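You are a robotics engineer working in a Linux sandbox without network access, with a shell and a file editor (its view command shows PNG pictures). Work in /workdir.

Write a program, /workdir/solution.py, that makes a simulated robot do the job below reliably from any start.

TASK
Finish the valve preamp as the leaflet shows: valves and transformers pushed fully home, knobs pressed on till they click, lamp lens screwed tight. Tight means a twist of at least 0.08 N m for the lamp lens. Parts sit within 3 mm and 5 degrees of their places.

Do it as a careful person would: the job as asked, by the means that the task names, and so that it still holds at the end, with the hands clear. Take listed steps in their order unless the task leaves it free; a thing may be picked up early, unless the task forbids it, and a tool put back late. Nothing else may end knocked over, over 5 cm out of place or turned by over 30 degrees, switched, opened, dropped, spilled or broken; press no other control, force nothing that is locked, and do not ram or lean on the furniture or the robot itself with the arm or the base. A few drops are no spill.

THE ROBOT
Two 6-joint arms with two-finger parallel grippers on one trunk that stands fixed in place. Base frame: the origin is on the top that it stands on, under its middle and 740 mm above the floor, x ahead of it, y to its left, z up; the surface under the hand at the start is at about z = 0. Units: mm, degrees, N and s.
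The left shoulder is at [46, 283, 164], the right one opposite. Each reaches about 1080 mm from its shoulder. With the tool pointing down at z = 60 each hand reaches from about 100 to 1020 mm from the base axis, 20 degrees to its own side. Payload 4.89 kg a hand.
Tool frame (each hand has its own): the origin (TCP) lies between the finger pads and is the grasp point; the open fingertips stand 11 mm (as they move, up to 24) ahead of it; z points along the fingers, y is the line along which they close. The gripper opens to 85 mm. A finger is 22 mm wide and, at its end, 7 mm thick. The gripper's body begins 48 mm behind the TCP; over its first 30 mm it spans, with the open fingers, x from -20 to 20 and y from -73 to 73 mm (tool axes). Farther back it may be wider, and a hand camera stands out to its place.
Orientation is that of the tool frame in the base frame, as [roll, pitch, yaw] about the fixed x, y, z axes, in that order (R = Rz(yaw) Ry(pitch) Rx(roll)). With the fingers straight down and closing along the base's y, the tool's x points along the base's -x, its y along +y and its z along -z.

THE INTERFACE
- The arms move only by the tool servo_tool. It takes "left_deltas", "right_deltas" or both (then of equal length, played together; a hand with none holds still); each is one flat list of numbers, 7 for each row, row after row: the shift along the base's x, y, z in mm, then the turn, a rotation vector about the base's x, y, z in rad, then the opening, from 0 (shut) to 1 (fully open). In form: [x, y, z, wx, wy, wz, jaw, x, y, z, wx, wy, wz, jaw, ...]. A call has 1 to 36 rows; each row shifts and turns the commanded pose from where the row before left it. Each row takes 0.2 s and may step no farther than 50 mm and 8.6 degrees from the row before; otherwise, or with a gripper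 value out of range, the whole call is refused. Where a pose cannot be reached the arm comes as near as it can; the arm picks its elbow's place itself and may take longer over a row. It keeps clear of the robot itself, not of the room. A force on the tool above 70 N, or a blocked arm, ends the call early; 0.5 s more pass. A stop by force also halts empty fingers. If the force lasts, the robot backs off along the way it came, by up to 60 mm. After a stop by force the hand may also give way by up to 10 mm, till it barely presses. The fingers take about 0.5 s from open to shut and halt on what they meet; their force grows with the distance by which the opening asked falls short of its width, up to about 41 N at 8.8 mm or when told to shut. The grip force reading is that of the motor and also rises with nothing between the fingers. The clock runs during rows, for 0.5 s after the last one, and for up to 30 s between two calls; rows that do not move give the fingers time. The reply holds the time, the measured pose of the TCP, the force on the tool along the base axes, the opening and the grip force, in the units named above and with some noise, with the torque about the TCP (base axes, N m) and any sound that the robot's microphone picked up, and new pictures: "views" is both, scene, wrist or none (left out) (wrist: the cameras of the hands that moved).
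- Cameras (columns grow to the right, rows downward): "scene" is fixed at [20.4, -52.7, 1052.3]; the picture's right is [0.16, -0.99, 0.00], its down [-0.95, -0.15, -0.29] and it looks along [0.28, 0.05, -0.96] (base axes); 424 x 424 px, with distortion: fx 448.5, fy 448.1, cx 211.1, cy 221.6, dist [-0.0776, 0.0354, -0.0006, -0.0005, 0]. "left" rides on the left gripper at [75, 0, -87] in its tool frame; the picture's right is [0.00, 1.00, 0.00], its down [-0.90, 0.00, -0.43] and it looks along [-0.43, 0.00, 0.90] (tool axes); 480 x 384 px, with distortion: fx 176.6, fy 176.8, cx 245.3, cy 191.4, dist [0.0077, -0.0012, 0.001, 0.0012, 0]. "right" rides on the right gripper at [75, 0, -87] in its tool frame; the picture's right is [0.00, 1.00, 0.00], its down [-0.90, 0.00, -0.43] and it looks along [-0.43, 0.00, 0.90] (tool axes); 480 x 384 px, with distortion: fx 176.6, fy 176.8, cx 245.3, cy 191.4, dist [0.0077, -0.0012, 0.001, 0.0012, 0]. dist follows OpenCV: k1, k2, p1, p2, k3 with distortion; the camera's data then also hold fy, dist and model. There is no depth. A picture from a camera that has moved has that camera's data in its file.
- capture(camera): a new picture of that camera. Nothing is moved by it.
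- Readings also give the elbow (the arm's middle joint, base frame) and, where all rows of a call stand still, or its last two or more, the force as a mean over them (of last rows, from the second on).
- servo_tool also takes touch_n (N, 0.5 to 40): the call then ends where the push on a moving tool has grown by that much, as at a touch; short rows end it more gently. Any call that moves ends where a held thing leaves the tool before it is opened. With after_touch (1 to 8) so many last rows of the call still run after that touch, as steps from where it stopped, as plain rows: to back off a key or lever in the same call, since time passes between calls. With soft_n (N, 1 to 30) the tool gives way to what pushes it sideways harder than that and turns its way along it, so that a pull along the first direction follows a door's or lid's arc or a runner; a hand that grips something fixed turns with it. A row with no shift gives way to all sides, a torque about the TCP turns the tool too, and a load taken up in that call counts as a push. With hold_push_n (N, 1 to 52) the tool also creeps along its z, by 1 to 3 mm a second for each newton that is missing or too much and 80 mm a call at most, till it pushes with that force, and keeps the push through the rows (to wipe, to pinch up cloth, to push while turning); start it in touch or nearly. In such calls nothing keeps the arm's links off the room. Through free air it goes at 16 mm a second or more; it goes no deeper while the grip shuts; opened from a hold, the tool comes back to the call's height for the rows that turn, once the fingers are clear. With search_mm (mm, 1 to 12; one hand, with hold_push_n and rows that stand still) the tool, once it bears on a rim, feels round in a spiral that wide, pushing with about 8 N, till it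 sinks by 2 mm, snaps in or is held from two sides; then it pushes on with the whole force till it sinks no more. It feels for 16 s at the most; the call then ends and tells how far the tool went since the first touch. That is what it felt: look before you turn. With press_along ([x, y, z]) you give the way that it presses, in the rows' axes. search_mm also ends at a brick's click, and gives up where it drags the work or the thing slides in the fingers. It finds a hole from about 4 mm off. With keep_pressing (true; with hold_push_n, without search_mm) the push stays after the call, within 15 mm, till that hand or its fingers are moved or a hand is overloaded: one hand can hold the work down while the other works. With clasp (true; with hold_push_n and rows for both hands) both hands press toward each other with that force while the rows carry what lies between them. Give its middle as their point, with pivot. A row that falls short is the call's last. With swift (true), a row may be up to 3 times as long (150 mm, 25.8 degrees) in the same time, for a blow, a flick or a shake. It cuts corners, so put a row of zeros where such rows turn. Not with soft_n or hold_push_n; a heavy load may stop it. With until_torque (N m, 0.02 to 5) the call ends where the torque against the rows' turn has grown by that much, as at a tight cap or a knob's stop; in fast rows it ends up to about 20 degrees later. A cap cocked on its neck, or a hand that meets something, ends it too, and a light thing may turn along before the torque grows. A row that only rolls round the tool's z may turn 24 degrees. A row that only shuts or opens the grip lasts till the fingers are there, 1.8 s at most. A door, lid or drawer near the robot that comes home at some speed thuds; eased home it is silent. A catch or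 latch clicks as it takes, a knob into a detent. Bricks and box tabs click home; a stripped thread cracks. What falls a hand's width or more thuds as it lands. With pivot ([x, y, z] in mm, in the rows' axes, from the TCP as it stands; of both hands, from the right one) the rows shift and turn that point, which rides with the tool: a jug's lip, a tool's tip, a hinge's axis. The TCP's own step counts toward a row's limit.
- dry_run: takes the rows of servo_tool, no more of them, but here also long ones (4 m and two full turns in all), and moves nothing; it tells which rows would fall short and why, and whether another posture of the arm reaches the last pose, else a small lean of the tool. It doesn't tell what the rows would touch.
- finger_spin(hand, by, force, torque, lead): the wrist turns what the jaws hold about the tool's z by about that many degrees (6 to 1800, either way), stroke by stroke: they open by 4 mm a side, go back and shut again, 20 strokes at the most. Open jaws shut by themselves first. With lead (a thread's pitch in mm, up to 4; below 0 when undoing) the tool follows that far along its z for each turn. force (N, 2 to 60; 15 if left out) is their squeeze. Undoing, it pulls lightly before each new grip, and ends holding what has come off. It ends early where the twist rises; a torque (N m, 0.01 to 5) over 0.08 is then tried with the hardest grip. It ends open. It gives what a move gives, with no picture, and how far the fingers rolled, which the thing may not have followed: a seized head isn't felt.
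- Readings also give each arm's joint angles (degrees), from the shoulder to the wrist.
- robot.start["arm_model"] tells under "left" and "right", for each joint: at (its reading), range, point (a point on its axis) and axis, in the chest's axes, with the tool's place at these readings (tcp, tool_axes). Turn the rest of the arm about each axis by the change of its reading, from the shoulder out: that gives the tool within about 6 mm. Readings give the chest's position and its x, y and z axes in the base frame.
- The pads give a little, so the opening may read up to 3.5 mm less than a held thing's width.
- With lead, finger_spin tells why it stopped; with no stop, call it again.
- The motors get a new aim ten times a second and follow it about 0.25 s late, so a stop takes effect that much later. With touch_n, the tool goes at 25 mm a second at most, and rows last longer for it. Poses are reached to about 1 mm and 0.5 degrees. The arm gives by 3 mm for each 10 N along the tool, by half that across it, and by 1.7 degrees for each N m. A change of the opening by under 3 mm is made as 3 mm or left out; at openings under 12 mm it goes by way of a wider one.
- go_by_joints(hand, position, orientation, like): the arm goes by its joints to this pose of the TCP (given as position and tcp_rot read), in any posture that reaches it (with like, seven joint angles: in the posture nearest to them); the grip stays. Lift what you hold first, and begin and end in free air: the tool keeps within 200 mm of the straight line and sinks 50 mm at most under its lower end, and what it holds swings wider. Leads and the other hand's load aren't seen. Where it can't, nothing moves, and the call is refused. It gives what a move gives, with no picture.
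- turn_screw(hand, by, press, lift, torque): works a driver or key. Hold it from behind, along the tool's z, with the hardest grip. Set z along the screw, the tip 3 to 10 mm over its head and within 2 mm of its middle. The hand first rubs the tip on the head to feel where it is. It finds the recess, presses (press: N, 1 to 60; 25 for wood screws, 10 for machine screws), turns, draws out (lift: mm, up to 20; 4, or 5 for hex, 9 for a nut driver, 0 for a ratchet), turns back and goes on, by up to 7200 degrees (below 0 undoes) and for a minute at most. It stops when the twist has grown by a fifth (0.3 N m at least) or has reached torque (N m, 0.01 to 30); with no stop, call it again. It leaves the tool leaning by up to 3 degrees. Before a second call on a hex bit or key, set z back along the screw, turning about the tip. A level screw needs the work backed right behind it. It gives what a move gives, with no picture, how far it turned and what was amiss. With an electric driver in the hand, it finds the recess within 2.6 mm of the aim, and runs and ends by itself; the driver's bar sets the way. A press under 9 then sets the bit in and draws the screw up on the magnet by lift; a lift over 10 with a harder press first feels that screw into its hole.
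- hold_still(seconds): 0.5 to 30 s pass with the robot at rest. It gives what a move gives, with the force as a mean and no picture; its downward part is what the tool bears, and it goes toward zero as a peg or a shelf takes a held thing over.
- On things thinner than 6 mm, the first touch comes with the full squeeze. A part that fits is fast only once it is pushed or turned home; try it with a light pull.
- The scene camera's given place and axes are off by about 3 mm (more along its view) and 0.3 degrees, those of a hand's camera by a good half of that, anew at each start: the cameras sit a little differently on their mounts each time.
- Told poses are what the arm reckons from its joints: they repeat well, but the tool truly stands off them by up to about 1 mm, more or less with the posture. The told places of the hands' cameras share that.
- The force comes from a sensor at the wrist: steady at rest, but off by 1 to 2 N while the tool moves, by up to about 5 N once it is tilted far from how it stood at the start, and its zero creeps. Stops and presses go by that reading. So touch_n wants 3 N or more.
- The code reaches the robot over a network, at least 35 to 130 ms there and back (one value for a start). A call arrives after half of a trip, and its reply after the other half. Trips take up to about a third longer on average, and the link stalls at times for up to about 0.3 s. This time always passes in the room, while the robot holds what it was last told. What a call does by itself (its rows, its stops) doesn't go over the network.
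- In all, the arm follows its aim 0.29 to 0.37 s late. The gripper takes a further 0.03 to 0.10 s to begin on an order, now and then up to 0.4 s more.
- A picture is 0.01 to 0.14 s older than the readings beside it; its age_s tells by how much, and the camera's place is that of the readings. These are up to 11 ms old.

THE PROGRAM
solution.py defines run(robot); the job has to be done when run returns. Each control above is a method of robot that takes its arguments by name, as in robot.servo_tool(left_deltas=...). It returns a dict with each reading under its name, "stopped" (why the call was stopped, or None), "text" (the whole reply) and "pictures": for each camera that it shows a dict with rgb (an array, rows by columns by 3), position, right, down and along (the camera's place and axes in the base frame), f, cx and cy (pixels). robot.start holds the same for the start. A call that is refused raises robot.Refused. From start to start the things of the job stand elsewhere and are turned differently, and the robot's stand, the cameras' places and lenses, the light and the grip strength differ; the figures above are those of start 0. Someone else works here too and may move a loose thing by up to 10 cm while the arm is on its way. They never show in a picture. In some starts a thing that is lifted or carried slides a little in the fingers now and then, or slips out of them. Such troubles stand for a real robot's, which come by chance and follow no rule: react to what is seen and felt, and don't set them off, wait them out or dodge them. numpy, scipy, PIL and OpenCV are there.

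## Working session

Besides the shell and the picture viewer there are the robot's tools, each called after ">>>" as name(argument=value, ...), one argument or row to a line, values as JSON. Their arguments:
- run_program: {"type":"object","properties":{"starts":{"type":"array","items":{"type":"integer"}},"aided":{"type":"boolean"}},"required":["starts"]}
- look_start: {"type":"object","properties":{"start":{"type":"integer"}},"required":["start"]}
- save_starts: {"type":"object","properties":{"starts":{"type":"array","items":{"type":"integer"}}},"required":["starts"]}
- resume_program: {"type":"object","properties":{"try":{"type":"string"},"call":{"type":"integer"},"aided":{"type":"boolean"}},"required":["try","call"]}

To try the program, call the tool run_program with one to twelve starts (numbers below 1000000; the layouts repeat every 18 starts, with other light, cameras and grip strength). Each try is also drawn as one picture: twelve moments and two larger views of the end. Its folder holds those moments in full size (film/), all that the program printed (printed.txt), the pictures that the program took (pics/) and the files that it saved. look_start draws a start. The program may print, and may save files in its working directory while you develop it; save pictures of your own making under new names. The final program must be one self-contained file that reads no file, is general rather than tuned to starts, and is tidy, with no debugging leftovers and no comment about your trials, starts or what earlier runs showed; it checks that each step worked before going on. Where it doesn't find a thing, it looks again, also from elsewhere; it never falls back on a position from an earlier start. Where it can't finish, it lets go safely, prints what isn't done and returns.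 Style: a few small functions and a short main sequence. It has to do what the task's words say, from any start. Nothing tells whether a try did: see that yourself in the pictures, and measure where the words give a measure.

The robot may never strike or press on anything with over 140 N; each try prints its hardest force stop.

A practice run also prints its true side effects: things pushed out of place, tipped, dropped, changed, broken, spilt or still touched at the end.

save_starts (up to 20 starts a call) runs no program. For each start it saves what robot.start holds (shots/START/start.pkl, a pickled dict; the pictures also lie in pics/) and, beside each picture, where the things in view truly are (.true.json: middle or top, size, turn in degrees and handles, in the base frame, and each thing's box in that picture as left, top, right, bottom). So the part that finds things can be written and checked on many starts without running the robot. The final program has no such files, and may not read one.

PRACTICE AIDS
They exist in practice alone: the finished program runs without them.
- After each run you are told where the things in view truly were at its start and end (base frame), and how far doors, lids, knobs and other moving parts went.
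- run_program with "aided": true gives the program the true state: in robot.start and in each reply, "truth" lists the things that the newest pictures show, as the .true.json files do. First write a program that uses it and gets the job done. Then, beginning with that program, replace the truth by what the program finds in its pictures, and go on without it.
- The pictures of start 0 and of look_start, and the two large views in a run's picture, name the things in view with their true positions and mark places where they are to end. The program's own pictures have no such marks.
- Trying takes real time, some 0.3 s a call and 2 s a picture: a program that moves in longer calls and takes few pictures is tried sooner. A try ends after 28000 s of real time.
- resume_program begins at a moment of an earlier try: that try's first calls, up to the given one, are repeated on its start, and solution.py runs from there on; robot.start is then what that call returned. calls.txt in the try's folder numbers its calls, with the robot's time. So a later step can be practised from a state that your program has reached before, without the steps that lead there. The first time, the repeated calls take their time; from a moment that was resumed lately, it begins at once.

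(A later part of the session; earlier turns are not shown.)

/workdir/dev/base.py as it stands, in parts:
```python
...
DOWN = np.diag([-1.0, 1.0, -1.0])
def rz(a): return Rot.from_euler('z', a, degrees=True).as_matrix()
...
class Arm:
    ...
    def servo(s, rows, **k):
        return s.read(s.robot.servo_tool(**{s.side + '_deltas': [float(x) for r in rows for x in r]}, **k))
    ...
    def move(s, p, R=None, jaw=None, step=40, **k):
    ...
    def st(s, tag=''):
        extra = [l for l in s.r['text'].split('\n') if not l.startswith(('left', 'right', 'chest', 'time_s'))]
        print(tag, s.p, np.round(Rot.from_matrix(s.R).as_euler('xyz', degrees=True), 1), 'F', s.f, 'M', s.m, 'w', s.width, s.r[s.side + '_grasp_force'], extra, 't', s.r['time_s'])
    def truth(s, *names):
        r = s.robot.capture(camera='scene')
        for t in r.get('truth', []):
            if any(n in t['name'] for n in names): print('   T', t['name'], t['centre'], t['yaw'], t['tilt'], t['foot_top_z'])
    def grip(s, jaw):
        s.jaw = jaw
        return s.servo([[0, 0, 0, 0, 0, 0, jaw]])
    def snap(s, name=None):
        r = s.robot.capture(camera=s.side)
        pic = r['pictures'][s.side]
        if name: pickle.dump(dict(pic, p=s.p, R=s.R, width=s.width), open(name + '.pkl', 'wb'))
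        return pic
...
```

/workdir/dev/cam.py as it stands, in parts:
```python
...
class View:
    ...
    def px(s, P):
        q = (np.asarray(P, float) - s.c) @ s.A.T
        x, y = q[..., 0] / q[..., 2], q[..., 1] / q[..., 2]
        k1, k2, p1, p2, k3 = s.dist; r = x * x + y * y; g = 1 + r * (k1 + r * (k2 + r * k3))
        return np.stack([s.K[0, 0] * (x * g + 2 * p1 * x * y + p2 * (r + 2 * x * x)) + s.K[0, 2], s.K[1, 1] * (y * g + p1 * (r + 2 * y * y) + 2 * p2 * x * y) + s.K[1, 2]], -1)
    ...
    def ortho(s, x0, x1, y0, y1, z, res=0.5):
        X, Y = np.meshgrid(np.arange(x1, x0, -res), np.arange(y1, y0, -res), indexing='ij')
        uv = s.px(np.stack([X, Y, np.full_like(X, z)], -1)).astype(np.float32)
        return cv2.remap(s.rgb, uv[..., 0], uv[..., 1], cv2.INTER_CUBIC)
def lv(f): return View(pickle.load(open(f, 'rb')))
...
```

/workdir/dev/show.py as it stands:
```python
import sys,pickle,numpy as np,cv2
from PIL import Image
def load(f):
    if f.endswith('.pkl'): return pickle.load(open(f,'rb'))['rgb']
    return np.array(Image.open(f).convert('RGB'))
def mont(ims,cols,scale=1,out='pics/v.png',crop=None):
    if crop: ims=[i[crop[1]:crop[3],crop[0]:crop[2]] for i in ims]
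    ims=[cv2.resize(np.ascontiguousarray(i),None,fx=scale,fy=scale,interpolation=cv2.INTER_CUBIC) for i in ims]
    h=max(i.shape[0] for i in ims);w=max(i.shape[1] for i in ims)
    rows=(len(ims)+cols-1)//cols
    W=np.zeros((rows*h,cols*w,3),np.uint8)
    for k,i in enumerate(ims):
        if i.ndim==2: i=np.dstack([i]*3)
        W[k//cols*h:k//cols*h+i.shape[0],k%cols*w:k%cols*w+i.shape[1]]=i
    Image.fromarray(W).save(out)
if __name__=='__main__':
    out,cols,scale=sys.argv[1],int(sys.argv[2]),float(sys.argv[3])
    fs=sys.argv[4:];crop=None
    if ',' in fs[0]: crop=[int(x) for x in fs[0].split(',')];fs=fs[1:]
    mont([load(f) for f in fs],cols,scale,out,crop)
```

>>> run_program(
  starts=[0],
  aided=true,
)

```text
start 0: the program ran to its end; ended at 98 s after 65 calls; force stops 0; side effects: none; picture: runs/004_start0/film.png
truly, at the start (base frame, mm): tall glass valve middle [465.0, -95.0, 62.0], turned -90.0 degrees; short glass valve middle [283.0, -70.0, 19.0], turned 169.0 degrees; short glass valve middle [196.0, -70.0, 16.0], turned -170.0 degrees; transformer module middle [486.0, 76.0, 17.0], turned -110.0 degrees; metal valve middle [287.0, 5.0, 19.0], turned 118.0 degrees; metal valve middle [314.0, -207.0, 16.0], turned -160.0 degrees; transformer module middle [572.0, -221.0, 17.0], turned -176.0 degrees; control knob middle [125.0, -1.0, 10.0], turned 14.0 degrees; control knob middle [224.0, 62.0, 10.0], turned 69.0 degrees; control knob middle [57.0, -69.0, 10.0], turned 136.0 degrees; lamp lens middle [175.0, 74.0, 10.0], turned -156.0 degrees; leaflet middle [634.0, 90.0, 133.0], turned -90.0 degrees; preamp chassis middle [350.0, 205.0, 52.0], turned -90.0 degrees; tweeter middle [470.0, -275.0, 12.0], turned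 -90.0 degrees; felt block middle [470.0, -365.0, 13.0], turned -90.0 degrees; woofer middle [380.0, -275.0, 19.0], turned -90.0 degrees
truly, at the end (base frame, mm): tall glass valve middle [405.0, 235.0, 96.0], turned -90.0 degrees; short glass valve middle [283.0, -70.0, 19.0], turned 169.0 degrees; short glass valve middle [196.0, -70.0, 16.0], turned -170.0 degrees; transformer module middle [486.0, 76.0, 17.0], turned -110.0 degrees; metal valve middle [287.0, 5.0, 19.0], turned 118.0 degrees; metal valve middle [314.0, -207.0, 16.0], turned -160.0 degrees; transformer module middle [572.0, -221.0, 17.0], turned -176.0 degrees; control knob middle [125.0, -1.0, 10.0], turned 14.0 degrees; control knob middle [224.0, 62.0, 10.0], turned 69.0 degrees; control knob middle [57.0, -69.0, 10.0], turned 136.0 degrees; lamp lens middle [175.0, 74.0, 10.0], turned -156.0 degrees; preamp chassis middle [350.0, 205.0, 52.0], turned -90.0 degrees; leaflet middle [634.0, 90.0, 133.0], turned -90.0 degrees; yellow band t-shirt middle [578.0, 645.0, 35.0], its own corners (two of the hem, then the upper outer ends) [[659.0, 640.0, 2.0], [583.0, 622.0, 1.0], [562.0, 743.0, 1.0], [639.0, 572.0, 3.0]], the middle of its top edge [486.0, 698.0, 2.0], 17% lying open; valve rack middle [370.0, -95.0, 10.0], turned -90.0 degrees
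 F [-0.2 -0.3  0.2] M [ 0.05 -0.02 -0.02] w 41.4 40.0 ["stopped in row 9 (right hand): the force on the tool changed by as much as was asked; the commanded pose now lies on the row's line, as far along as the tool got"] t 70.1
   T tall glass valve [405.0, 239.0, 114.0] -90.0 0 [58.0, 170.0]
   T preamp chassis [350.0, 205.0, 52.0] -90.0 0 [0.0, 104.0]
push 0 [404.5 232.2 142.6] [-180.     0.  -179.9] F [-0.7  0.1 -1. ] M [-0.02 -0.08  0.02] w 41.4 40.2 [] t 74.2
push 1 [404.6 232.2 140.4] [ 179.9    0.  -179.9] F [-0.2  0.3 -0.9] M [-0.02 -0.01  0.02] w 41.4 39.9 [] t 75.5
push 2 [404.7 232.6 139.6] [ 179.8    0.  -179.9] F [0.1 1.5 0.7] M [0.07 0.04 0.01] w 41.4 40.1 [] t 76.8
push 3 [404.9 232.4 139.4] [ 179.5   -0.  -179.9] F [-0.5  2.6  3.3] M [0.17 0.03 0.02] w 41.4 40.1 [] t 78.1
push 4 [404.8 233.2 136.6] [ 179.5   -0.  -179.9] F [0.9 2.5 0. ] M [0.31 0.1  0.01] w 41.4 40.8 [] t 79.5
push 5 [404.8 233.  134.5] [ 179.4    0.  -180. ] F [ 0.   3.5 -0.5] M [ 0.34 -0.02  0.  ] w 41.4 39.8 [] t 80.8
push 6 [405.  233.  133.6] [ 179.4    0.  -180. ] F [-0.3  4.2 -0.1] M [ 0.28 -0.02 -0.01] w 41.4 40.5 [] t 82.1
push 7 [405.1 232.9 131.8] [ 179.4    0.  -180. ] F [-0.6  4.  -0.3] M [ 0.32 -0.05 -0.01] w 41.4 40.3 [] t 83.4
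push 8 [404.9 232.9 131. ] [ 179.4    0.  -180. ] F [-0.6  3.9  0. ] M [ 0.32 -0.07 -0.02] w 41.4 39.5 [] t 84.8
push 9 [405.  232.9 129.1] [ 179.4    0.  -180. ] F [-0.9  4.1  0.5] M [ 0.26 -0.09 -0.02] w 41.4 39.6 [] t 86.1
push 10 [405.1 232.9 129. ] [ 179.5    0.  -180. ] F [-1.   3.5  3.7] M [ 0.22 -0.04 -0.01] w 41.4 40.3 [] t 87.4
push 11 [404.8 232.9 129. ] [179.5   0.2 180. ] F [0.5 3.4 5.6] M [ 0.21 -0.1   0.  ] w 41.4 40.1 [] t 88.7
push 12 [405.1 233.  128.9] [179.5   0.  180. ] F [-0.7  2.8  8.1] M [ 0.16  0.05 -0.01] w 41.4 39.9 [] t 90.0
push 13 [404.9 233.  128.8] [179.5   0.2 180. ] F [ 0.2  2.6 11.8] M [ 0.07 -0.01 -0.01] w 41.4 39.5 [] t 91.4
push 14 [405.3 233.1 128.8] [ 179.6    0.  -179.9] F [-1.2  1.9 14. ] M [ 0.02  0.1  -0.01] w 41.4 40.1 [] t 92.7
push 15 [405.2 233.1 128.7] [179.6   0.2 180. ] F [-0.7  1.3 17.7] M [ 0.01  0.04 -0.01] w 41.4 40.3 [] t 94.0
   T tall glass valve [405.0, 234.0, 95.0] -90.0 1 [39.0, 152.0]
   T preamp chassis [350.0, 205.0, 52.0] -90.0 0 [0.0, 104.0]
open [405.2 233.1 129.1] [179.6   0.2 180. ] F [-0.4  0.2 -0.4] M [-0.04 -0.04 -0.01] w 63.8 0.0 [] t 96.3
   T tall glass valve [405.0, 235.0, 96.0] -90.0 0 [40.0, 152.0]
   T preamp chassis [350.0, 205.0, 52.0] -90.0 0 [0.0, 104.0]
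```

```bash
cd /workdir; cat $(ls -d runs/* | tail -1)/printed.txt
```

```text
above [465.  -94.5 199.9] [-1.799e+02 -1.000e-01 -1.799e+02] F [-0.1  0.5 -0.3] M [-0.07 -0.01  0.02] w 63.8 0.1 [] t 5.0
down [464.9 -95.   94.6] [-1.799e+02 -1.000e-01 -1.799e+02] F [ 0.4  0.1 -0.5] M [-0.01  0.04  0.  ] w 63.8 0.0 [] t 7.9
grip [464.8 -95.1  94.9] [-179.9    0.  -179.9] F [0.1 0.3 0.3] M [-0.03 -0.05  0.  ] w 41.4 40.6 [] t 9.6
up [464.5 -95.2 174.8] [-1.798e+02 -1.000e-01 -1.799e+02] F [ 0.   0.4 -1.2] M [-0.05  0.   -0.02] w 41.4 41.0 [] t 12.0
   T tall glass valve [465.0, -95.0, 142.0] -90.0 0 [86.0, 198.0]
over [405.7 231.3 147.5] [-179.8    0.  -179.9] F [-0.2  0.2 -1.1] M [-0.02 -0.02  0.02] w 41.4 40.7 [] t 17.0
   T tall glass valve [405.0, 232.0, 115.0] -90.0 0 [59.0, 171.0]
touch 0 0 [404.4 232.5 140. ] [-180.     0.  -179.9] F [ 0.   0.1 -0.4] M [ 0.03  0.   -0.01] w 41.4 40.4 ["stopped in row 10 (right hand): the force on the tool changed by as much as was asked; the commanded pose now lies on the row's line, as far along as the tool got"] t 21.2
touch 2 0 [406.5 231.9 140.7] [ 1.799e+02 -1.000e-01 -1.799e+02] F [-0.7  1.2  0.2] M [-0.01  0.05  0.01] w 41.4 40.2 ["stopped in row 9 (right hand): the force on the tool changed by as much as was asked; the commanded pose now lies on the row's line, as far along as the tool got"] t 26.3
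touch 4 0 [408.9 232.1 141.1] [ 179.9    0.  -179.9] F [ 0.4  0.3 -0.5] M [0.   0.03 0.01] w 41.4 40.3 ["stopped in row 10 (right hand): the force on the tool changed by as much as was asked; the commanded pose now lies on the row's line, as far along as the tool got"] t 31.6
touch -2 0 [403.8 233.1 139.6] [ 1.798e+02  1.000e-01 -1.799e+02] F [0.4 0.6 0.1] M [ 0.15 -0.11  0.02] w 41.4 40.7 ["stopped in row 10 (right hand): the force on the tool changed by as much as was asked; the commanded pose now lies on the row's line, as far along as the tool got"] t 36.9
touch -4 0 [400.7 232.2 141.1] [ 179.9    0.  -179.9] F [-0.2  0.4 -0.1] M [-0.07 -0.03  0.01] w 41.4 40.7 ["stopped in row 9 (right hand): the force on the tool changed by as much as was asked; the commanded pose now lies on the row's line, as far along as the tool got"] t 42.1
touch 0 2 [404.9 234.1 128.9] [ 179.9    0.  -179.9] F [0.  0.3 0.5] M [-0.05  0.    0.02] w 41.4 40.3 ["stopped in row 21 (right hand): the force on the tool changed by as much as was asked; the commanded pose now lies on the row's line, as far along as the tool got"] t 49.5
touch 0 4 [405.3 235.3 139.6] [-179.9    0.  -179.9] F [-0.8 -0.3  0.1] M [-0.13 -0.11  0.02] w 41.4 40.7 ["stopped in row 10 (right hand): the force on the tool changed by as much as was asked; the commanded pose now lies on the row's line, as far along as the tool got"] t 54.8
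touch 0 -2 [405.  230.1 141.3] [-180.     0.  -179.9] F [-0.3  0.2 -0.3] M [-0.01 -0.03  0.02] w 41.4 39.3 ["stopped in row 10 (right hand): the force on the tool changed by as much as was asked; the commanded pose now lies on the row's line, as far along as the tool got"] t 60.0
touch 0 -4 [405.3 228.9 141.3] [ 179.9    0.  -179.9] F [-0.2  1.4  0. ] M [-0.19  0.    0.  ] w 41.4 40.6 ["stopped in row 9 (right hand): the force on the tool changed by as much as was asked; the commanded pose now lies on the row's line, as far along as the tool got"] t 65.0
touch 0 7 [404.8 238.7 141.3] [-180.     0.  -179.9] F [-0.2 -0.3  0.2] M [ 0.05 -0.02 -0.02] w 41.4 40.0 ["stopped in row 9 (right hand): the force on the tool changed by as much as was asked; the commanded pose now lies on the row's line, as far along as the tool got"] t 70.1
   T tall glass valve [405.0, 239.0, 114.0] -90.0 0 [58.0, 170.0]
   T preamp chassis [350.0, 205.0, 52.0] -90.0 0 [0.0, 104.0]
push 0 [404.5 232.2 142.6] [-180.     0.  -179.9] F [-0.7  0.1 -1. ] M [-0.02 -0.08  0.02] w 41.4 40.2 [] t 74.2
push 1 [404.6 232.2 140.4] [ 179.9    0.  -179.9] F [-0.2  0.3 -0.9] M [-0.02 -0.01  0.02] w 41.4 39.9 [] t 75.5
push 2 [404.7 232.6 139.6] [ 179.8    0.  -179.9] F [0.1 1.5 0.7] M [0.07 0.04 0.01] w 41.4 40.1 [] t 76.8
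push 3 [404.9 232.4 139.4] [ 179.5   -0.  -179.9] F [-0.5  2.6  3.3] M [0.17 0.03 0.02] w 41.4 40.1 [] t 78.1
push 4 [404.8 233.2 136.6] [ 179.5   -0.  -179.9] F [0.9 2.5 0. ] M [0.31 0.1  0.01] w 41.4 40.8 [] t 79.5
push 5 [404.8 233.  134.5] [ 179.4    0.  -180. ] F [ 0.   3.5 -0.5] M [ 0.34 -0.02  0.  ] w 41.4 39.8 [] t 80.8
push 6 [405.  233.  133.6] [ 179.4    0.  -180. ] F [-0.3  4.2 -0.1] M [ 0.28 -0.02 -0.01] w 41.4 40.5 [] t 82.1
push 7 [405.1 232.9 131.8] [ 179.4    0.  -180. ] F [-0.6  4.  -0.3] M [ 0.32 -0.05 -0.01] w 41.4 40.3 [] t 83.4
push 8 [404.9 232.9 131. ] [ 179.4    0.  -180. ] F [-0.6  3.9  0. ] M [ 0.32 -0.07 -0.02] w 41.4 39.5 [] t 84.8
push 9 [405.  232.9 129.1] [ 179.4    0.  -180. ] F [-0.9  4.1  0.5] M [ 0.26 -0.09 -0.02] w 41.4 39.6 [] t 86.1
push 10 [405.1 232.9 129. ] [ 179.5    0.  -180. ] F [-1.   3.5  3.7] M [ 0.22 -0.04 -0.01] w 41.4 40.3 [] t 87.4
push 11 [404.8 232.9 129. ] [179.5   0.2 180. ] F [0.5 3.4 5.6] M [ 0.21 -0.1   0.  ] w 41.4 40.1 [] t 88.7
push 12 [405.1 233.  128.9] [179.5   0.  180. ] F [-0.7  2.8  8.1] M [ 0.16  0.05 -0.01] w 41.4 39.9 [] t 90.0
push 13 [404.9 233.  128.8] [179.5   0.2 180. ] F [ 0.2  2.6 11.8] M [ 0.07 -0.01 -0.01] w 41.4 39.5 [] t 91.4
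push 14 [405.3 233.1 128.8] [ 179.6    0.  -179.9] F [-1.2  1.9 14. ] M [ 0.02  0.1  -0.01] w 41.4 40.1 [] t 92.7
push 15 [405.2 233.1 128.7] [179.6   0.2 180. ] F [-0.7  1.3 17.7] M [ 0.01  0.04 -0.01] w 41.4 40.3 [] t 94.0
   T tall glass valve [405.0, 234.0, 95.0] -90.0 1 [39.0, 152.0]
   T preamp chassis [350.0, 205.0, 52.0] -90.0 0 [0.0, 104.0]
open [405.2 233.1 129.1] [179.6   0.2 180. ] F [-0.4  0.2 -0.4] M [-0.04 -0.04 -0.01] w 63.8 0.0 [] t 96.3
   T tall glass valve [405.0, 235.0, 96.0] -90.0 0 [40.0, 152.0]
   T preamp chassis [350.0, 205.0, 52.0] -90.0 0 [0.0, 104.0]
```

```bash
cd /workdir; python3 dev/show.py pics/v.png 2 1.5 runs/004_start0/a{0,1,2,3}.pkl; cat dev/base.py > solution.py; cat >> solution.py <<'E'

def run(robot):
    L = Arm(robot, 'left'); A = Arm(robot, 'right')
    L.move([380, 520, 330], DOWN)
    k = 0
    for arm in (A, L):
        for yaw in (0, -80, 80):
            R = rz(yaw) @ DOWN
            for p in ([370, 200, 220], [350, 170, 130]):
                arm.move(p, R); arm.snap(f'c{k}'); arm.st(k); k += 1
            arm.move([370, 200, 220])
        arm.move([370, 200, 250], DOWN)
        arm.move([400, -200, 300] if arm is A else [380, 520, 330], DOWN)
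    A.move([465, -95, 200], DOWN, jaw=0.75)
    A.move([465, -95, 94], step=15)
    A.grip(0)
    A.move([465, -95, 175], step=15)
    A.move([405, 234.5, 175], step=30); A.move([405, 234.5, 148])
    A.move([405, 234.5, 130], step=2)
    for k in range(20):
        A.servo([[0, 0, -1.5, 0, 0, 0, 0], [0] * 7, [0] * 7]); A.st(f'push {k}')
        if A.f[2] > 45: break
    A.truth('tall', 'chassis')
    for k in range(20):
        A.servo([[0, 0, 2, 0, 0, 0, 0], [0] * 7, [0] * 7]); A.st(f'pull {k}')
        if A.f[2] < -4 or A.p[2] > 132: break
    A.grip(0.75); A.st('open'); A.move([405, 235, 230]); A.truth('tall', 'chassis')
E
```

```text
(no output)
```

View /workdir/pics/v.png

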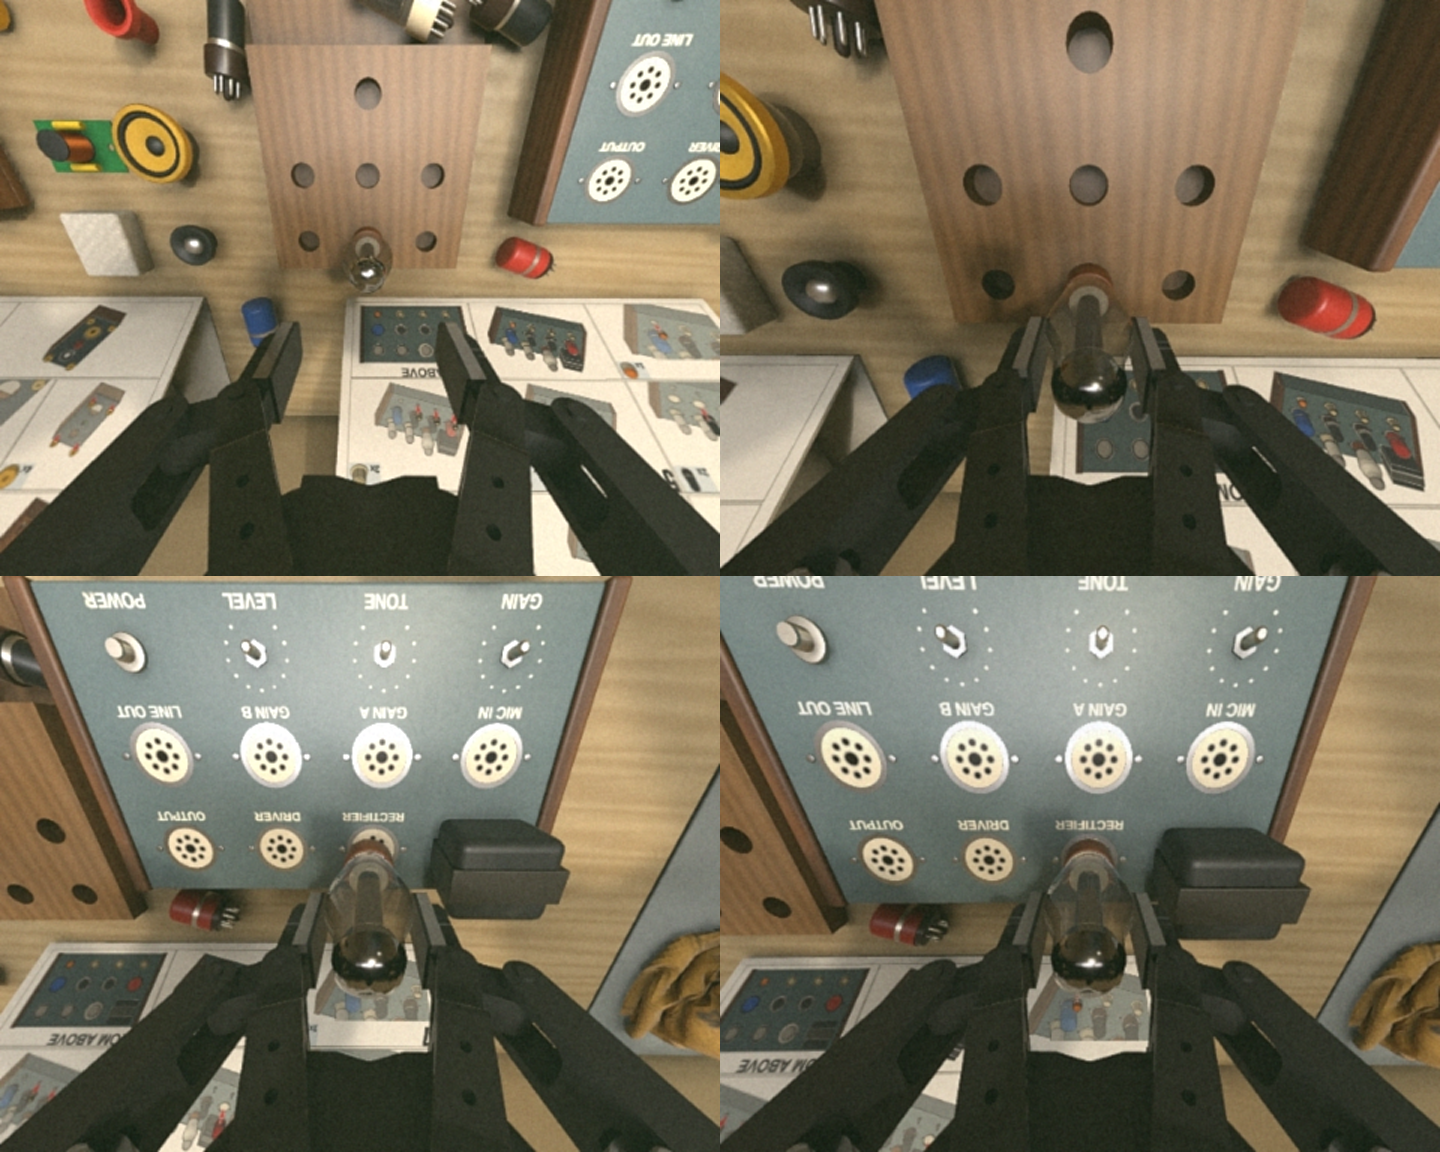

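>>> run_program(
  starts=[0],
  aided=true,
)

```text
start 0: the program ran to its end; ended at 122 s after 76 calls; force stops 0; side effects: none; picture: runs/005_start0/film.png
truly, at the start (base frame, mm): tall glass valve middle [465.0, -95.0, 62.0], turned -90.0 degrees; short glass valve middle [283.0, -70.0, 19.0], turned 169.0 degrees; short glass valve middle [196.0, -70.0, 16.0], turned -170.0 degrees; transformer module middle [486.0, 76.0, 17.0], turned -110.0 degrees; metal valve middle [287.0, 5.0, 19.0], turned 118.0 degrees; metal valve middle [314.0, -207.0, 16.0], turned -160.0 degrees; transformer module middle [572.0, -221.0, 17.0], turned -176.0 degrees; control knob middle [125.0, -1.0, 10.0], turned 14.0 degrees; control knob middle [224.0, 62.0, 10.0], turned 69.0 degrees; control knob middle [57.0, -69.0, 10.0], turned 136.0 degrees; lamp lens middle [175.0, 74.0, 10.0], turned -156.0 degrees; leaflet middle [634.0, 90.0, 133.0], turned -90.0 degrees; preamp chassis middle [350.0, 205.0, 52.0], turned -90.0 degrees; tweeter middle [470.0, -275.0, 12.0], turned -90.0 degrees; felt block middle [470.0, -365.0, 13.0], turned -90.0 degrees; woofer middle [380.0, -275.0, 19.0], turned -90.0 degrees
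truly, at the end (base frame, mm): tall glass valve middle [405.0, 235.0, 94.0], turned -90.0 degrees; short glass valve middle [283.0, -70.0, 19.0], turned 169.0 degrees; short glass valve middle [196.0, -70.0, 16.0], turned -170.0 degrees; transformer module middle [486.0, 76.0, 17.0], turned -110.0 degrees; metal valve middle [287.0, 5.0, 19.0], turned 118.0 degrees; metal valve middle [314.0, -207.0, 16.0], turned -160.0 degrees; transformer module middle [572.0, -221.0, 17.0], turned -176.0 degrees; control knob middle [125.0, -1.0, 10.0], turned 14.0 degrees; control knob middle [224.0, 62.0, 10.0], turned 69.0 degrees; control knob middle [57.0, -69.0, 10.0], turned 136.0 degrees; lamp lens middle [175.0, 74.0, 10.0], turned -156.0 degrees; preamp chassis middle [350.0, 205.0, 52.0], turned -90.0 degrees; leaflet middle [634.0, 90.0, 133.0], turned -90.0 degrees; yellow band t-shirt middle [578.0, 645.0, 35.0], its own corners (two of the hem, then the upper outer ends) [[659.0, 640.0, 2.0], [583.0, 622.0, 1.0], [562.0, 743.0, 1.0], [639.0, 572.0, 3.0]], the middle of its top edge [486.0, 698.0, 2.0], 17% lying open; valve rack middle [370.0, -95.0, 10.0], turned -90.0 degrees
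9.9    0.2 -179.9] F [-5.6 -7.4 34.5] M [-0.3   0.17 -0.03] w 42.2 41.0 [] t 95.8
push 13 [405.8 234.6 126.9] [-179.9    0.2 -179.8] F [-6.  -7.9 36.4] M [-0.31  0.17 -0.04] w 42.2 40.7 [] t 97.1
push 14 [405.8 234.6 126.9] [-179.9    0.2 -179.9] F [-6.8 -8.9 40.4] M [-0.33  0.17 -0.03] w 42.2 40.8 [] t 98.4
push 15 [405.7 234.6 126.9] [-179.9    0.2 -179.8] F [-6.9 -9.4 42.4] M [-0.34  0.2  -0.02] w 42.2 41.2 [] t 99.7
push 16 [405.7 234.6 126.9] [-179.9    0.2 -179.8] F [ -7.6 -10.4  46.4] M [-0.37  0.19 -0.03] w 42.2 40.6 [] t 101.1
   T tall glass valve [405.0, 235.0, 94.0] -90.0 0 [38.0, 151.0]
   T preamp chassis [350.0, 205.0, 52.0] -90.0 0 [0.0, 104.0]
pull 0 [405.7 234.6 126.9] [-179.9    0.2 -179.8] F [-7.  -9.5 42.3] M [-0.32  0.18 -0.04] w 42.2 40.7 [] t 102.5
pull 1 [405.8 234.6 126.9] [-179.9    0.2 -179.8] F [-6.4 -8.6 38.4] M [-0.3   0.16 -0.04] w 42.2 41.0 [] t 103.8
pull 2 [405.8 234.6 126.9] [-179.9    0.2 -179.8] F [-5.6 -7.8 34.4] M [-0.25  0.16 -0.03] w 42.2 41.0 [] t 105.2
pull 3 [405.8 234.6 126.9] [-179.9    0.2 -179.8] F [-5.2 -6.8 30.5] M [-0.22  0.11 -0.03] w 42.2 40.4 [] t 106.5
pull 4 [405.8 234.6 126.9] [-1.799e+02  1.000e-01 -1.798e+02] F [-4.4 -6.  26.3] M [-0.19  0.11 -0.02] w 42.2 40.9 [] t 107.8
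pull 5 [405.8 234.6 126.9] [-1.799e+02  1.000e-01 -1.798e+02] F [-3.8 -5.  22.2] M [-0.16  0.09 -0.02] w 42.2 41.2 [] t 109.1
pull 6 [405.8 234.6 126.9] [-1.799e+02  1.000e-01 -1.798e+02] F [-3.  -3.9 18.4] M [-0.13  0.08 -0.02] w 42.2 40.6 [] t 110.5
pull 7 [405.8 234.6 126.9] [-1.799e+02  1.000e-01 -1.798e+02] F [-2.5 -3.2 14.1] M [-0.09  0.04 -0.03] w 42.2 40.4 [] t 111.8
pull 8 [405.8 234.6 126.9] [-1.799e+02  1.000e-01 -1.798e+02] F [-1.6 -2.2 10.3] M [-0.05  0.05 -0.02] w 42.2 40.6 [] t 113.1
pull 9 [405.5 234.5 126.9] [-180.     0.  -179.8] F [-2.1 -2.5  6.5] M [ 0.07  0.01 -0.02] w 42.2 40.2 [] t 114.7
pull 10 [405.5 234.5 126.9] [-1.800e+02 -1.000e-01 -1.798e+02] F [-3.2 -1.8  2.9] M [ 0.08  0.03 -0.03] w 42.2 40.9 [] t 116.0
pull 11 [405.5 234.4 126.9] [-1.800e+02 -1.000e-01 -1.798e+02] F [-0.3 -0.1 -3.1] M [ 0.09  0.   -0.02] w 42.2 40.9 [] t 117.3
pull 12 [405.6 234.4 126.9] [-1.800e+02 -1.000e-01 -1.798e+02] F [-2.8 -0.4 -7.1] M [ 0.12  0.01 -0.02] w 42.2 40.7 [] t 118.7
open [405.5 234.5 126.9] [-1.800e+02 -1.000e-01 -1.798e+02] F [-0.3  0.  -0.5] M [ 0.01 -0.04 -0.01] w 64.2 0.1 [] t 120.2
   T tall glass valve [405.0, 235.0, 94.0] -90.0 0 [38.0, 150.0]
   T preamp chassis [350.0, 205.0, 52.0] -90.0 0 [0.0, 104.0]
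```

```bash
cd /workdir; sed -i 's/^DOWN =/np.set_printoptions(precision=2, suppress=True)\nDOWN =/' dev/base.py; head -22 runs/005_start0/printed.txt | cut -c1-200; python3 dev/show.py pics/v.png 4 1 runs/005_start0/c{0,1,2,3,4,5,6,7,8,9,10,11}.pkl
```

```text
0 [369.8 200.4 221.2] [-179.9    0.  -179.9] F [ 0.3  0.1 -0.1] M [-0.01  0.03  0.  ] w 85.1 0.0 [] t 6.4
1 [350.  170.2 129.6] [-179.9    0.  -180. ] F [-0.1  0.2 -0.4] M [-0.03 -0.01  0.  ] w 85.1 0.0 [] t 8.3
2 [370.2 200.1 219.6] [179.7   0.  100. ] F [-0.2 -0.2 -0.4] M [ 0.02 -0.03 -0.01] w 85.1 0.1 [] t 13.4
3 [350.3 169.6 130.2] [1.798e+02 1.000e-01 1.000e+02] F [-0.5  0.6 -0.5] M [-0.08 -0.06  0.  ] w 85.1 0.0 [] t 15.3
4 [369.7 200.4 220. ] [-1.798e+02 -1.000e-01 -1.000e+02] F [ 0.7  0.7 -1. ] M [-0.09  0.11  0.01] w 85.1 0.0 [] t 22.7
5 [349.8 170.2 130.1] [-1.798e+02 -1.000e-01 -1.001e+02] F [ 0.  -0.2  0.1] M [0.02 0.   0.  ] w 85.1 0.0 [] t 24.6
6 [369.9 199.7 220.3] [1.800e+02 1.000e-01 1.799e+02] F [-0.6 -0.1  0.3] M [ 0.01 -0.09 -0.01] w 85.1 0.1 [] t 36.0
7 [349.9 170.3 129.6] [1.8e+02 1.0e-01 1.8e+02] F [-0.6  0.3  0.3] M [-0.04 -0.08 -0.01] w 85.1 0.2 [] t 37.8
8 [370.4 199.8 219.7] [-180.     0.   100.2] F [-0.3 -0.4  0. ] M [ 0.07 -0.07  0.  ] w 85.1 0.0 [] t 43.0
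9 [349.8 170.6 130.2] [-179.9   -0.3  100.2] F [-0.3  0.2  0.4] M [-0.01 -0.05  0.  ] w 85.1 0.0 [] t 44.9
10 [370.2 199.5 219.9] [-179.9    0.  -100.3] F [-0.8 -0.1  0.8] M [ 0.02 -0.11  0.  ] w 85.1 0.1 [] t 52.3
11 [349.9 170.6 130.4] [ 1.799e+02  1.000e-01 -1.002e+02] F [-0.3  0.   0.6] M [ 0.01 -0.05  0.02] w 85.1 0.2 [] t 54.1
push 0 [406.3 234.8 128.4] [-179.9    0.  -179.8] F [ 0.2  0.  -1. ] M [-0.02  0.08  0.  ] w 42.2 41.1 [] t 79.8
push 1 [406.2 234.8 128.3] [-179.9    0.  -179.8] F [-0.1 -0.1  2.1] M [-0.02  0.05  0.  ] w 42.2 40.9 [] t 81.2
push 2 [406.2 234.8 128.2] [-179.9    0.  -179.8] F [-0.5 -1.   6.1] M [-0.06  0.1  -0.01] w 42.2 41.5 [] t 82.5
push 3 [406.2 234.8 128.1] [-179.9    0.  -179.8] F [-0.9 -1.6  8.4] M [-0.05  0.1  -0.02] w 42.2 40.5 [] t 83.8
push 4 [406.2 234.9 128.1] [-179.9    0.  -179.9] F [-1.4 -2.1 12.3] M [-0.14  0.14 -0.01] w 42.2 40.7 [] t 85.2
push 5 [406.3 234.9 128. ] [-179.8    0.  -179.9] F [-1.6 -2.7 14. ] M [-0.15  0.17 -0.03] w 42.2 40.8 [] t 86.5
push 6 [406.3 234.8 127.7] [-179.8    0.  -179.9] F [-1.9 -2.9 18.2] M [-0.25  0.2  -0.02] w 42.2 41.2 [] t 87.8
push 7 [406.6 234.9 127.6] [-179.7    0.  -179.9] F [-2.  -3.3 20. ] M [-0.27  0.24 -0.03] w 42.2 41.0 [] t 89.1
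push 8 [405.7 234.6 126.9] [-1.799e+02  1.000e-01 -1.799e+02] F [-3.7 -5.  22.3] M [-0.17  0.09 -0.02] w 42.2 40.7 ['heard: snap'] t 90.5
push 9 [405.8 234.6 126.9] [-1.799e+02  1.000e-01 -1.799e+02] F [-3.9 -5.5 24.4] M [-0.16  0.11 -0.02] w 42.2 40.8 [] t 91.8
```

View /workdir/pics/v.png

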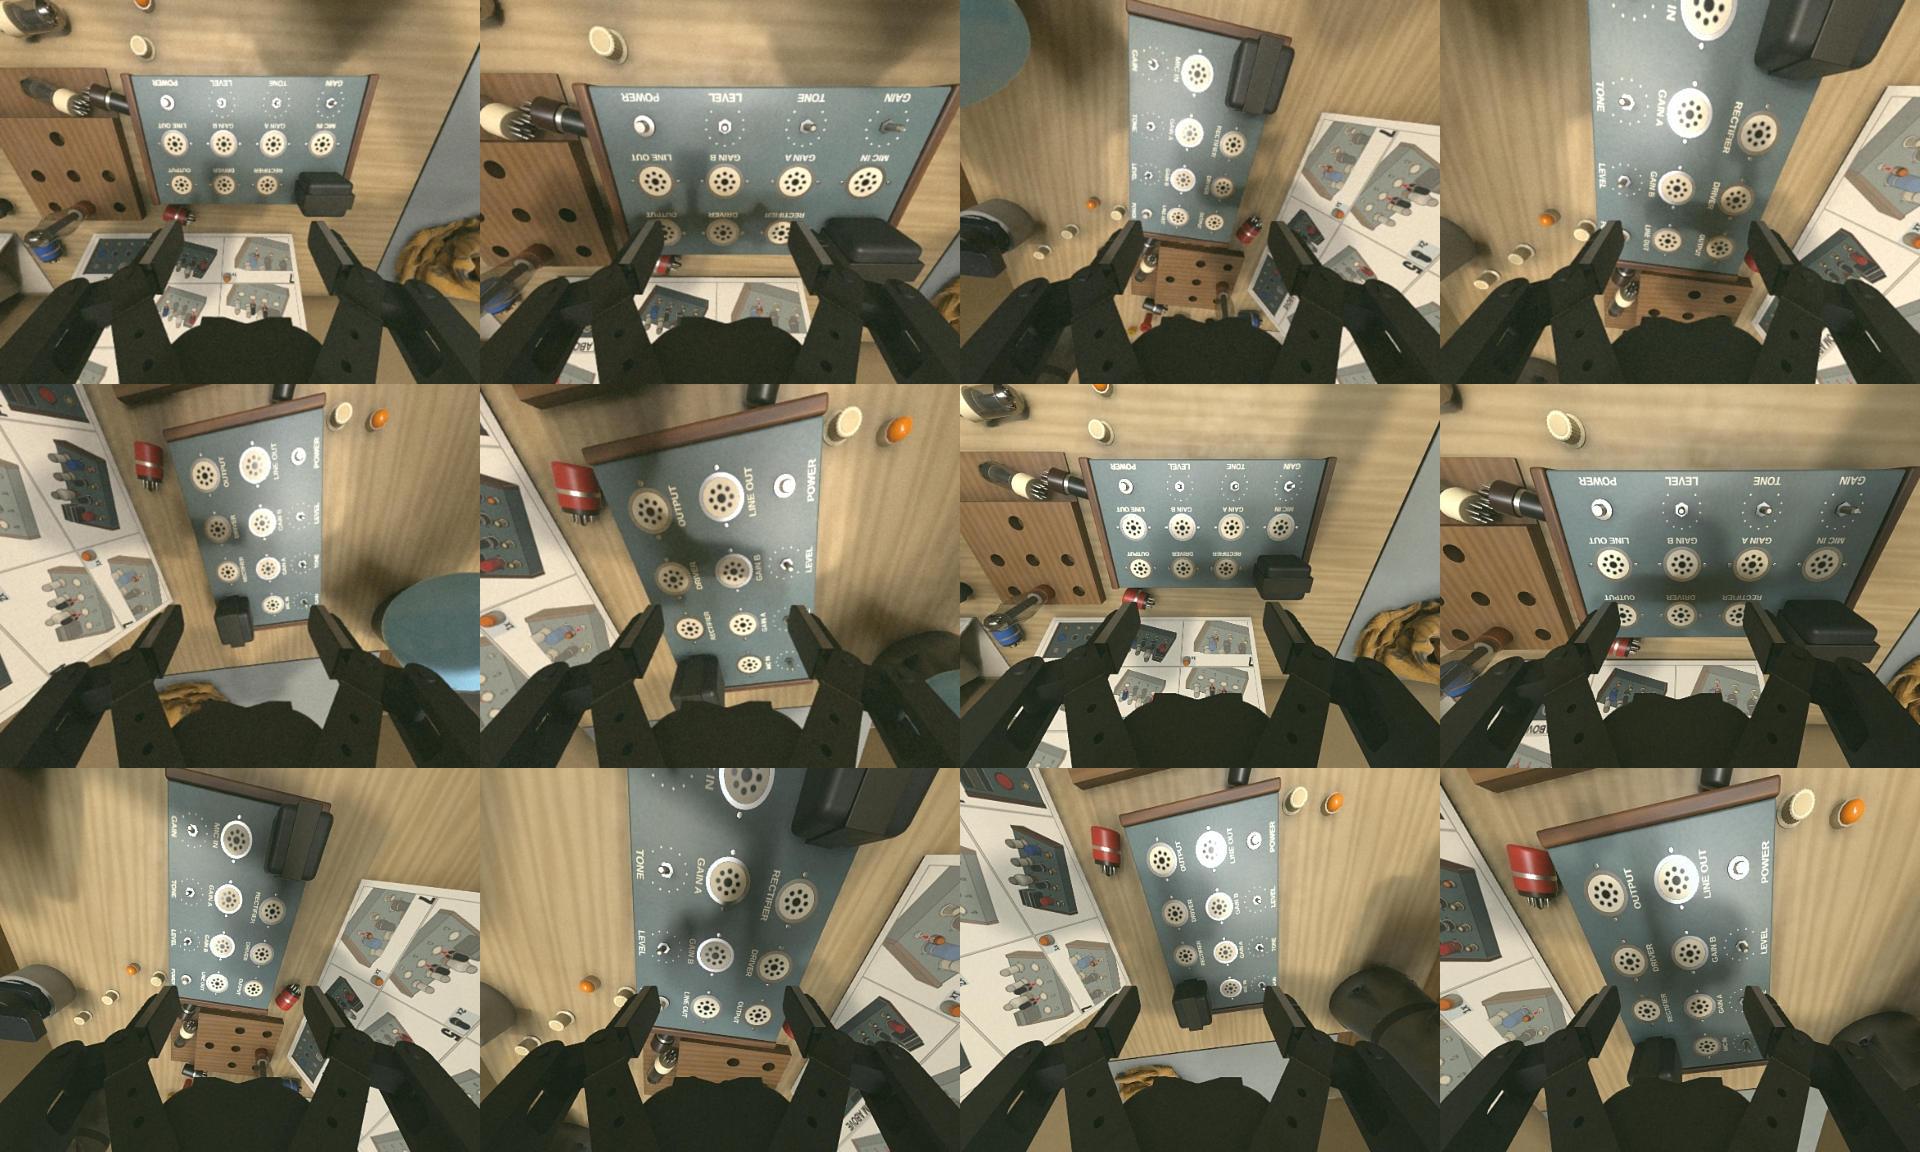

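```bash
cd /workdir; cat > dev/ba.py <<'E'
import sys; sys.path.insert(0,'dev')
from cam import *
from show import *
from scipy.optimize import least_squares
np.set_printoptions(precision=2,suppress=True)
d='runs/005_start0/'
V=[lv(d+f'c{i}.pkl') for i in range(12)]
S=np.array([[405,235],[405,167],[405,99],[342,309],[342,239],[342,169],[342,99]],float)
res=0.25
g=np.arange(-14,14.01,res); X,Y=np.meshgrid(g,g,indexing='ij')
T=(np.hypot(X,Y)>3.6).astype(np.float32)
for k in range(8): T*=np.hypot(X-8.7*np.cos(k*np.pi/4),Y-8.7*np.sin(k*np.pi/4))>1.9
T=cv2.GaussianBlur(T,(0,0),2.5)
obs=[];ims=[]
for i,v in enumerate(V):
    for j,s in enumerate(S):
        g2=np.arange(-21,21.01,res); X2,Y2=np.meshgrid(g2+s[0],g2+s[1],indexing='ij')
        uv=v.px(np.stack([X2,Y2,np.full_like(X2,52)],-1)).astype(np.float32)
        im=cv2.remap(v.rgb.mean(2).astype(np.float32),uv[...,0],uv[...,1],cv2.INTER_CUBIC)
        m=cv2.matchTemplate(im,T,cv2.TM_CCOEFF_NORMED,mask=(np.hypot(X,Y)<13.5).astype(np.float32))
        m=np.nan_to_num(m,posinf=0); a,b=np.unravel_index(m.argmax(),m.shape)
        if m.max()>0.7:
            P=[s[0]-7+a*res,s[1]-7+b*res,52]; obs.append((i,j,v.px(P),m.max()))
print(len(obs),np.array([o[3] for o in obs]))
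def proj(v,h,P):
    # correction in camera frame
    q=(P-v.c)@v.A.T; q=Rot.from_rotvec(h[3:]/100).apply(q-h[:3]); return v.px(q@v.A+v.c)
def f(x):
    L=x[12:].reshape(-1,3)
    return np.concatenate([proj(V[i],x[6*(i//6):6*(i//6)+6],L[j])-uv for i,j,uv,_ in obs]+[x[:12]*0.02])
x0=np.r_[np.zeros(12),np.c_[S,np.full(7,52)].ravel()]
r=least_squares(f,x0,loss='soft_l1',f_scale=0.5); print(r.x[:12].reshape(2,6)); print(r.x[12:].reshape(-1,3)); 
e=f(r.x)[:-12].reshape(-1,2); print(np.sqrt((e**2).mean()))
for i in range(12): print(i,e[[o[0]==i for o in obs]].mean(0),e[[o[0]==i for o in obs]].std(0))
for h in (0,1):
    ob=[o for o in obs if o[0]//6==h]
    def f2(x):
        L=x[6:].reshape(-1,3)
        return np.concatenate([proj(V[i],x[:6],L[j])-uv for i,j,uv,_ in ob]+[x[:6]*0.02])
    r2=least_squares(f2,x0[6:],loss='soft_l1',f_scale=0.5); print(r2.x[:6]); print(r2.x[6:].reshape(-1,3),np.sqrt((f2(r2.x)**2).mean()))
pickle.dump(r.x,open('dev/ba0.pkl','wb'))
E
python3 dev/ba.py
```

```text
78 [0.96 0.92 0.97 0.98 0.98 0.98 0.98 0.97 0.99 0.99 0.97 0.99 0.97 0.86
 0.94 0.98 0.85 0.94 0.95 0.96 0.86 0.9  0.95 0.98 0.98 0.96 0.96 0.99
 0.95 0.95 0.93 0.84 0.98 0.95 0.92 0.96 0.98 0.82 0.98 0.96 0.97 0.98
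 0.96 0.99 0.97 0.99 0.98 0.98 0.9  0.96 0.98 0.95 0.98 0.97 0.93 0.92
 0.89 0.98 0.99 0.97 0.99 0.82 0.93 0.98 0.97 0.99 0.98 0.93 0.96 0.92
 0.84 0.99 0.97 0.99 0.98 0.9  0.96 0.93]
[[ -0.23 -16.38  33.63   0.31  -0.07  -0.61]
 [  3.42 -16.14  33.65   0.47   0.22  -0.74]]
[[405.52 234.24  16.33]
 [404.9  167.15  16.51]
 [404.22 100.19  16.44]
 [343.17 308.77  16.52]
 [342.64 239.74  16.42]
 [341.97 169.77  16.14]
 [341.35 100.83  16.32]]
0.49115140254386447
0 [0.14 0.47] [0.1  0.11]
1 [-0.05  0.3 ] [0.24 0.12]
2 [ 0.45 -0.38] [0.06 0.05]
3 [ 1.   -0.51] [0.25 0.07]
4 [-0.63  0.12] [0.07 0.04]
5 [-0.72  0.02] [0.09 0.06]
6 [-0.13 -0.35] [0.14 0.05]
7 [ 0.03 -0.53] [0.27 0.11]
8 [-0.55  0.39] [0.14 0.08]
9 [-0.68  0.63] [0.15 0.11]
10 [ 0.68 -0.11] [0.1  0.09]
11 [ 0.62 -0.01] [0.08 0.07]
[ 0.32 -1.83  2.68  0.32  0.22 -0.78]
[[404.45 233.69  51.11]
 [403.74 166.87  51.54]
 [402.96 100.04  51.4 ]
 [342.52 308.39  51.2 ]
 [341.75 239.41  51.39]
 [340.97 169.59  51.2 ]
 [340.25 100.85  51.32]] 0.0865796323720501
[ 3.21  2.22 -4.31  0.44  0.07 -0.6 ]
[[406.39 234.67  57.98]
 [405.78 167.44  58.06]
 [405.22 100.39  58.08]
 [343.82 309.2   58.11]
 [343.38 240.01  58.04]
 [342.76 169.99  57.88]
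 [342.23 100.92  57.93]] 0.09088321532511955
```

```bash
cd /workdir; cat >> dev/ba.py <<'E'
N=np.array([[55,30],[55,-37],[55,-104],[-8,104],[-8,35],[-8,-35],[-8,-104]],float)
H=[]
for h in (0,1):
    ob=[o for o in obs if o[0]//6==h]
    def f3(x):
        L=np.c_[N@Rot.from_euler('z',x[9]/100).as_matrix()[:2,:2].T,np.zeros(7)]+x[6:9]
        return np.concatenate([proj(V[i],x[:6],L[j])-uv for i,j,uv,_ in ob]+[x[:6]*[.1,.1,.1,.6,.6,.6],[(x[8]-52)*0.5,x[9]*0.2]])
    r3=least_squares(f3,np.r_[np.zeros(6),350,205,52,0],loss='soft_l1',f_scale=0.5); print(r3.x,np.sqrt((f3(r3.x)**2).mean())); H.append(r3.x)
def fix(v,h):
    Rc=Rot.from_rotvec(h[3:6]/100).as_matrix(); v.c=v.c+h[:3]@v.A; v.A=Rc@v.A; return v
for i,v in enumerate(V): fix(v,H[i//6])
ims=[]
for i,z in ((1,50),(7,50),(1,68),(7,68),(3,68),(5,68)):
    im=V[i].ortho(265,315,80,330,z,0.25).copy()
    o=H[i//6][6:8]-[350,205]
    for y in (309,240,170,101): cv2.drawMarker(im,(int((330-y-o[1])*4),int((315-290-o[0])*4)),(255,0,0),cv2.MARKER_CROSS,10,1)
    ims.append(im)
mont(ims,1,1.0)
pickle.dump(H,open('dev/he0.pkl','wb'))
E
python3 dev/ba.py | tail -2
```

```text
[  0.03  -1.52   1.5    0.34   0.06  -0.5  349.23 204.46  52.07  -0.79] 0.11883290551459057
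[  3.05  -0.16   1.32   0.35  -0.02  -0.39 351.01 204.94  52.06  -0.58] 0.11460232590368163
```

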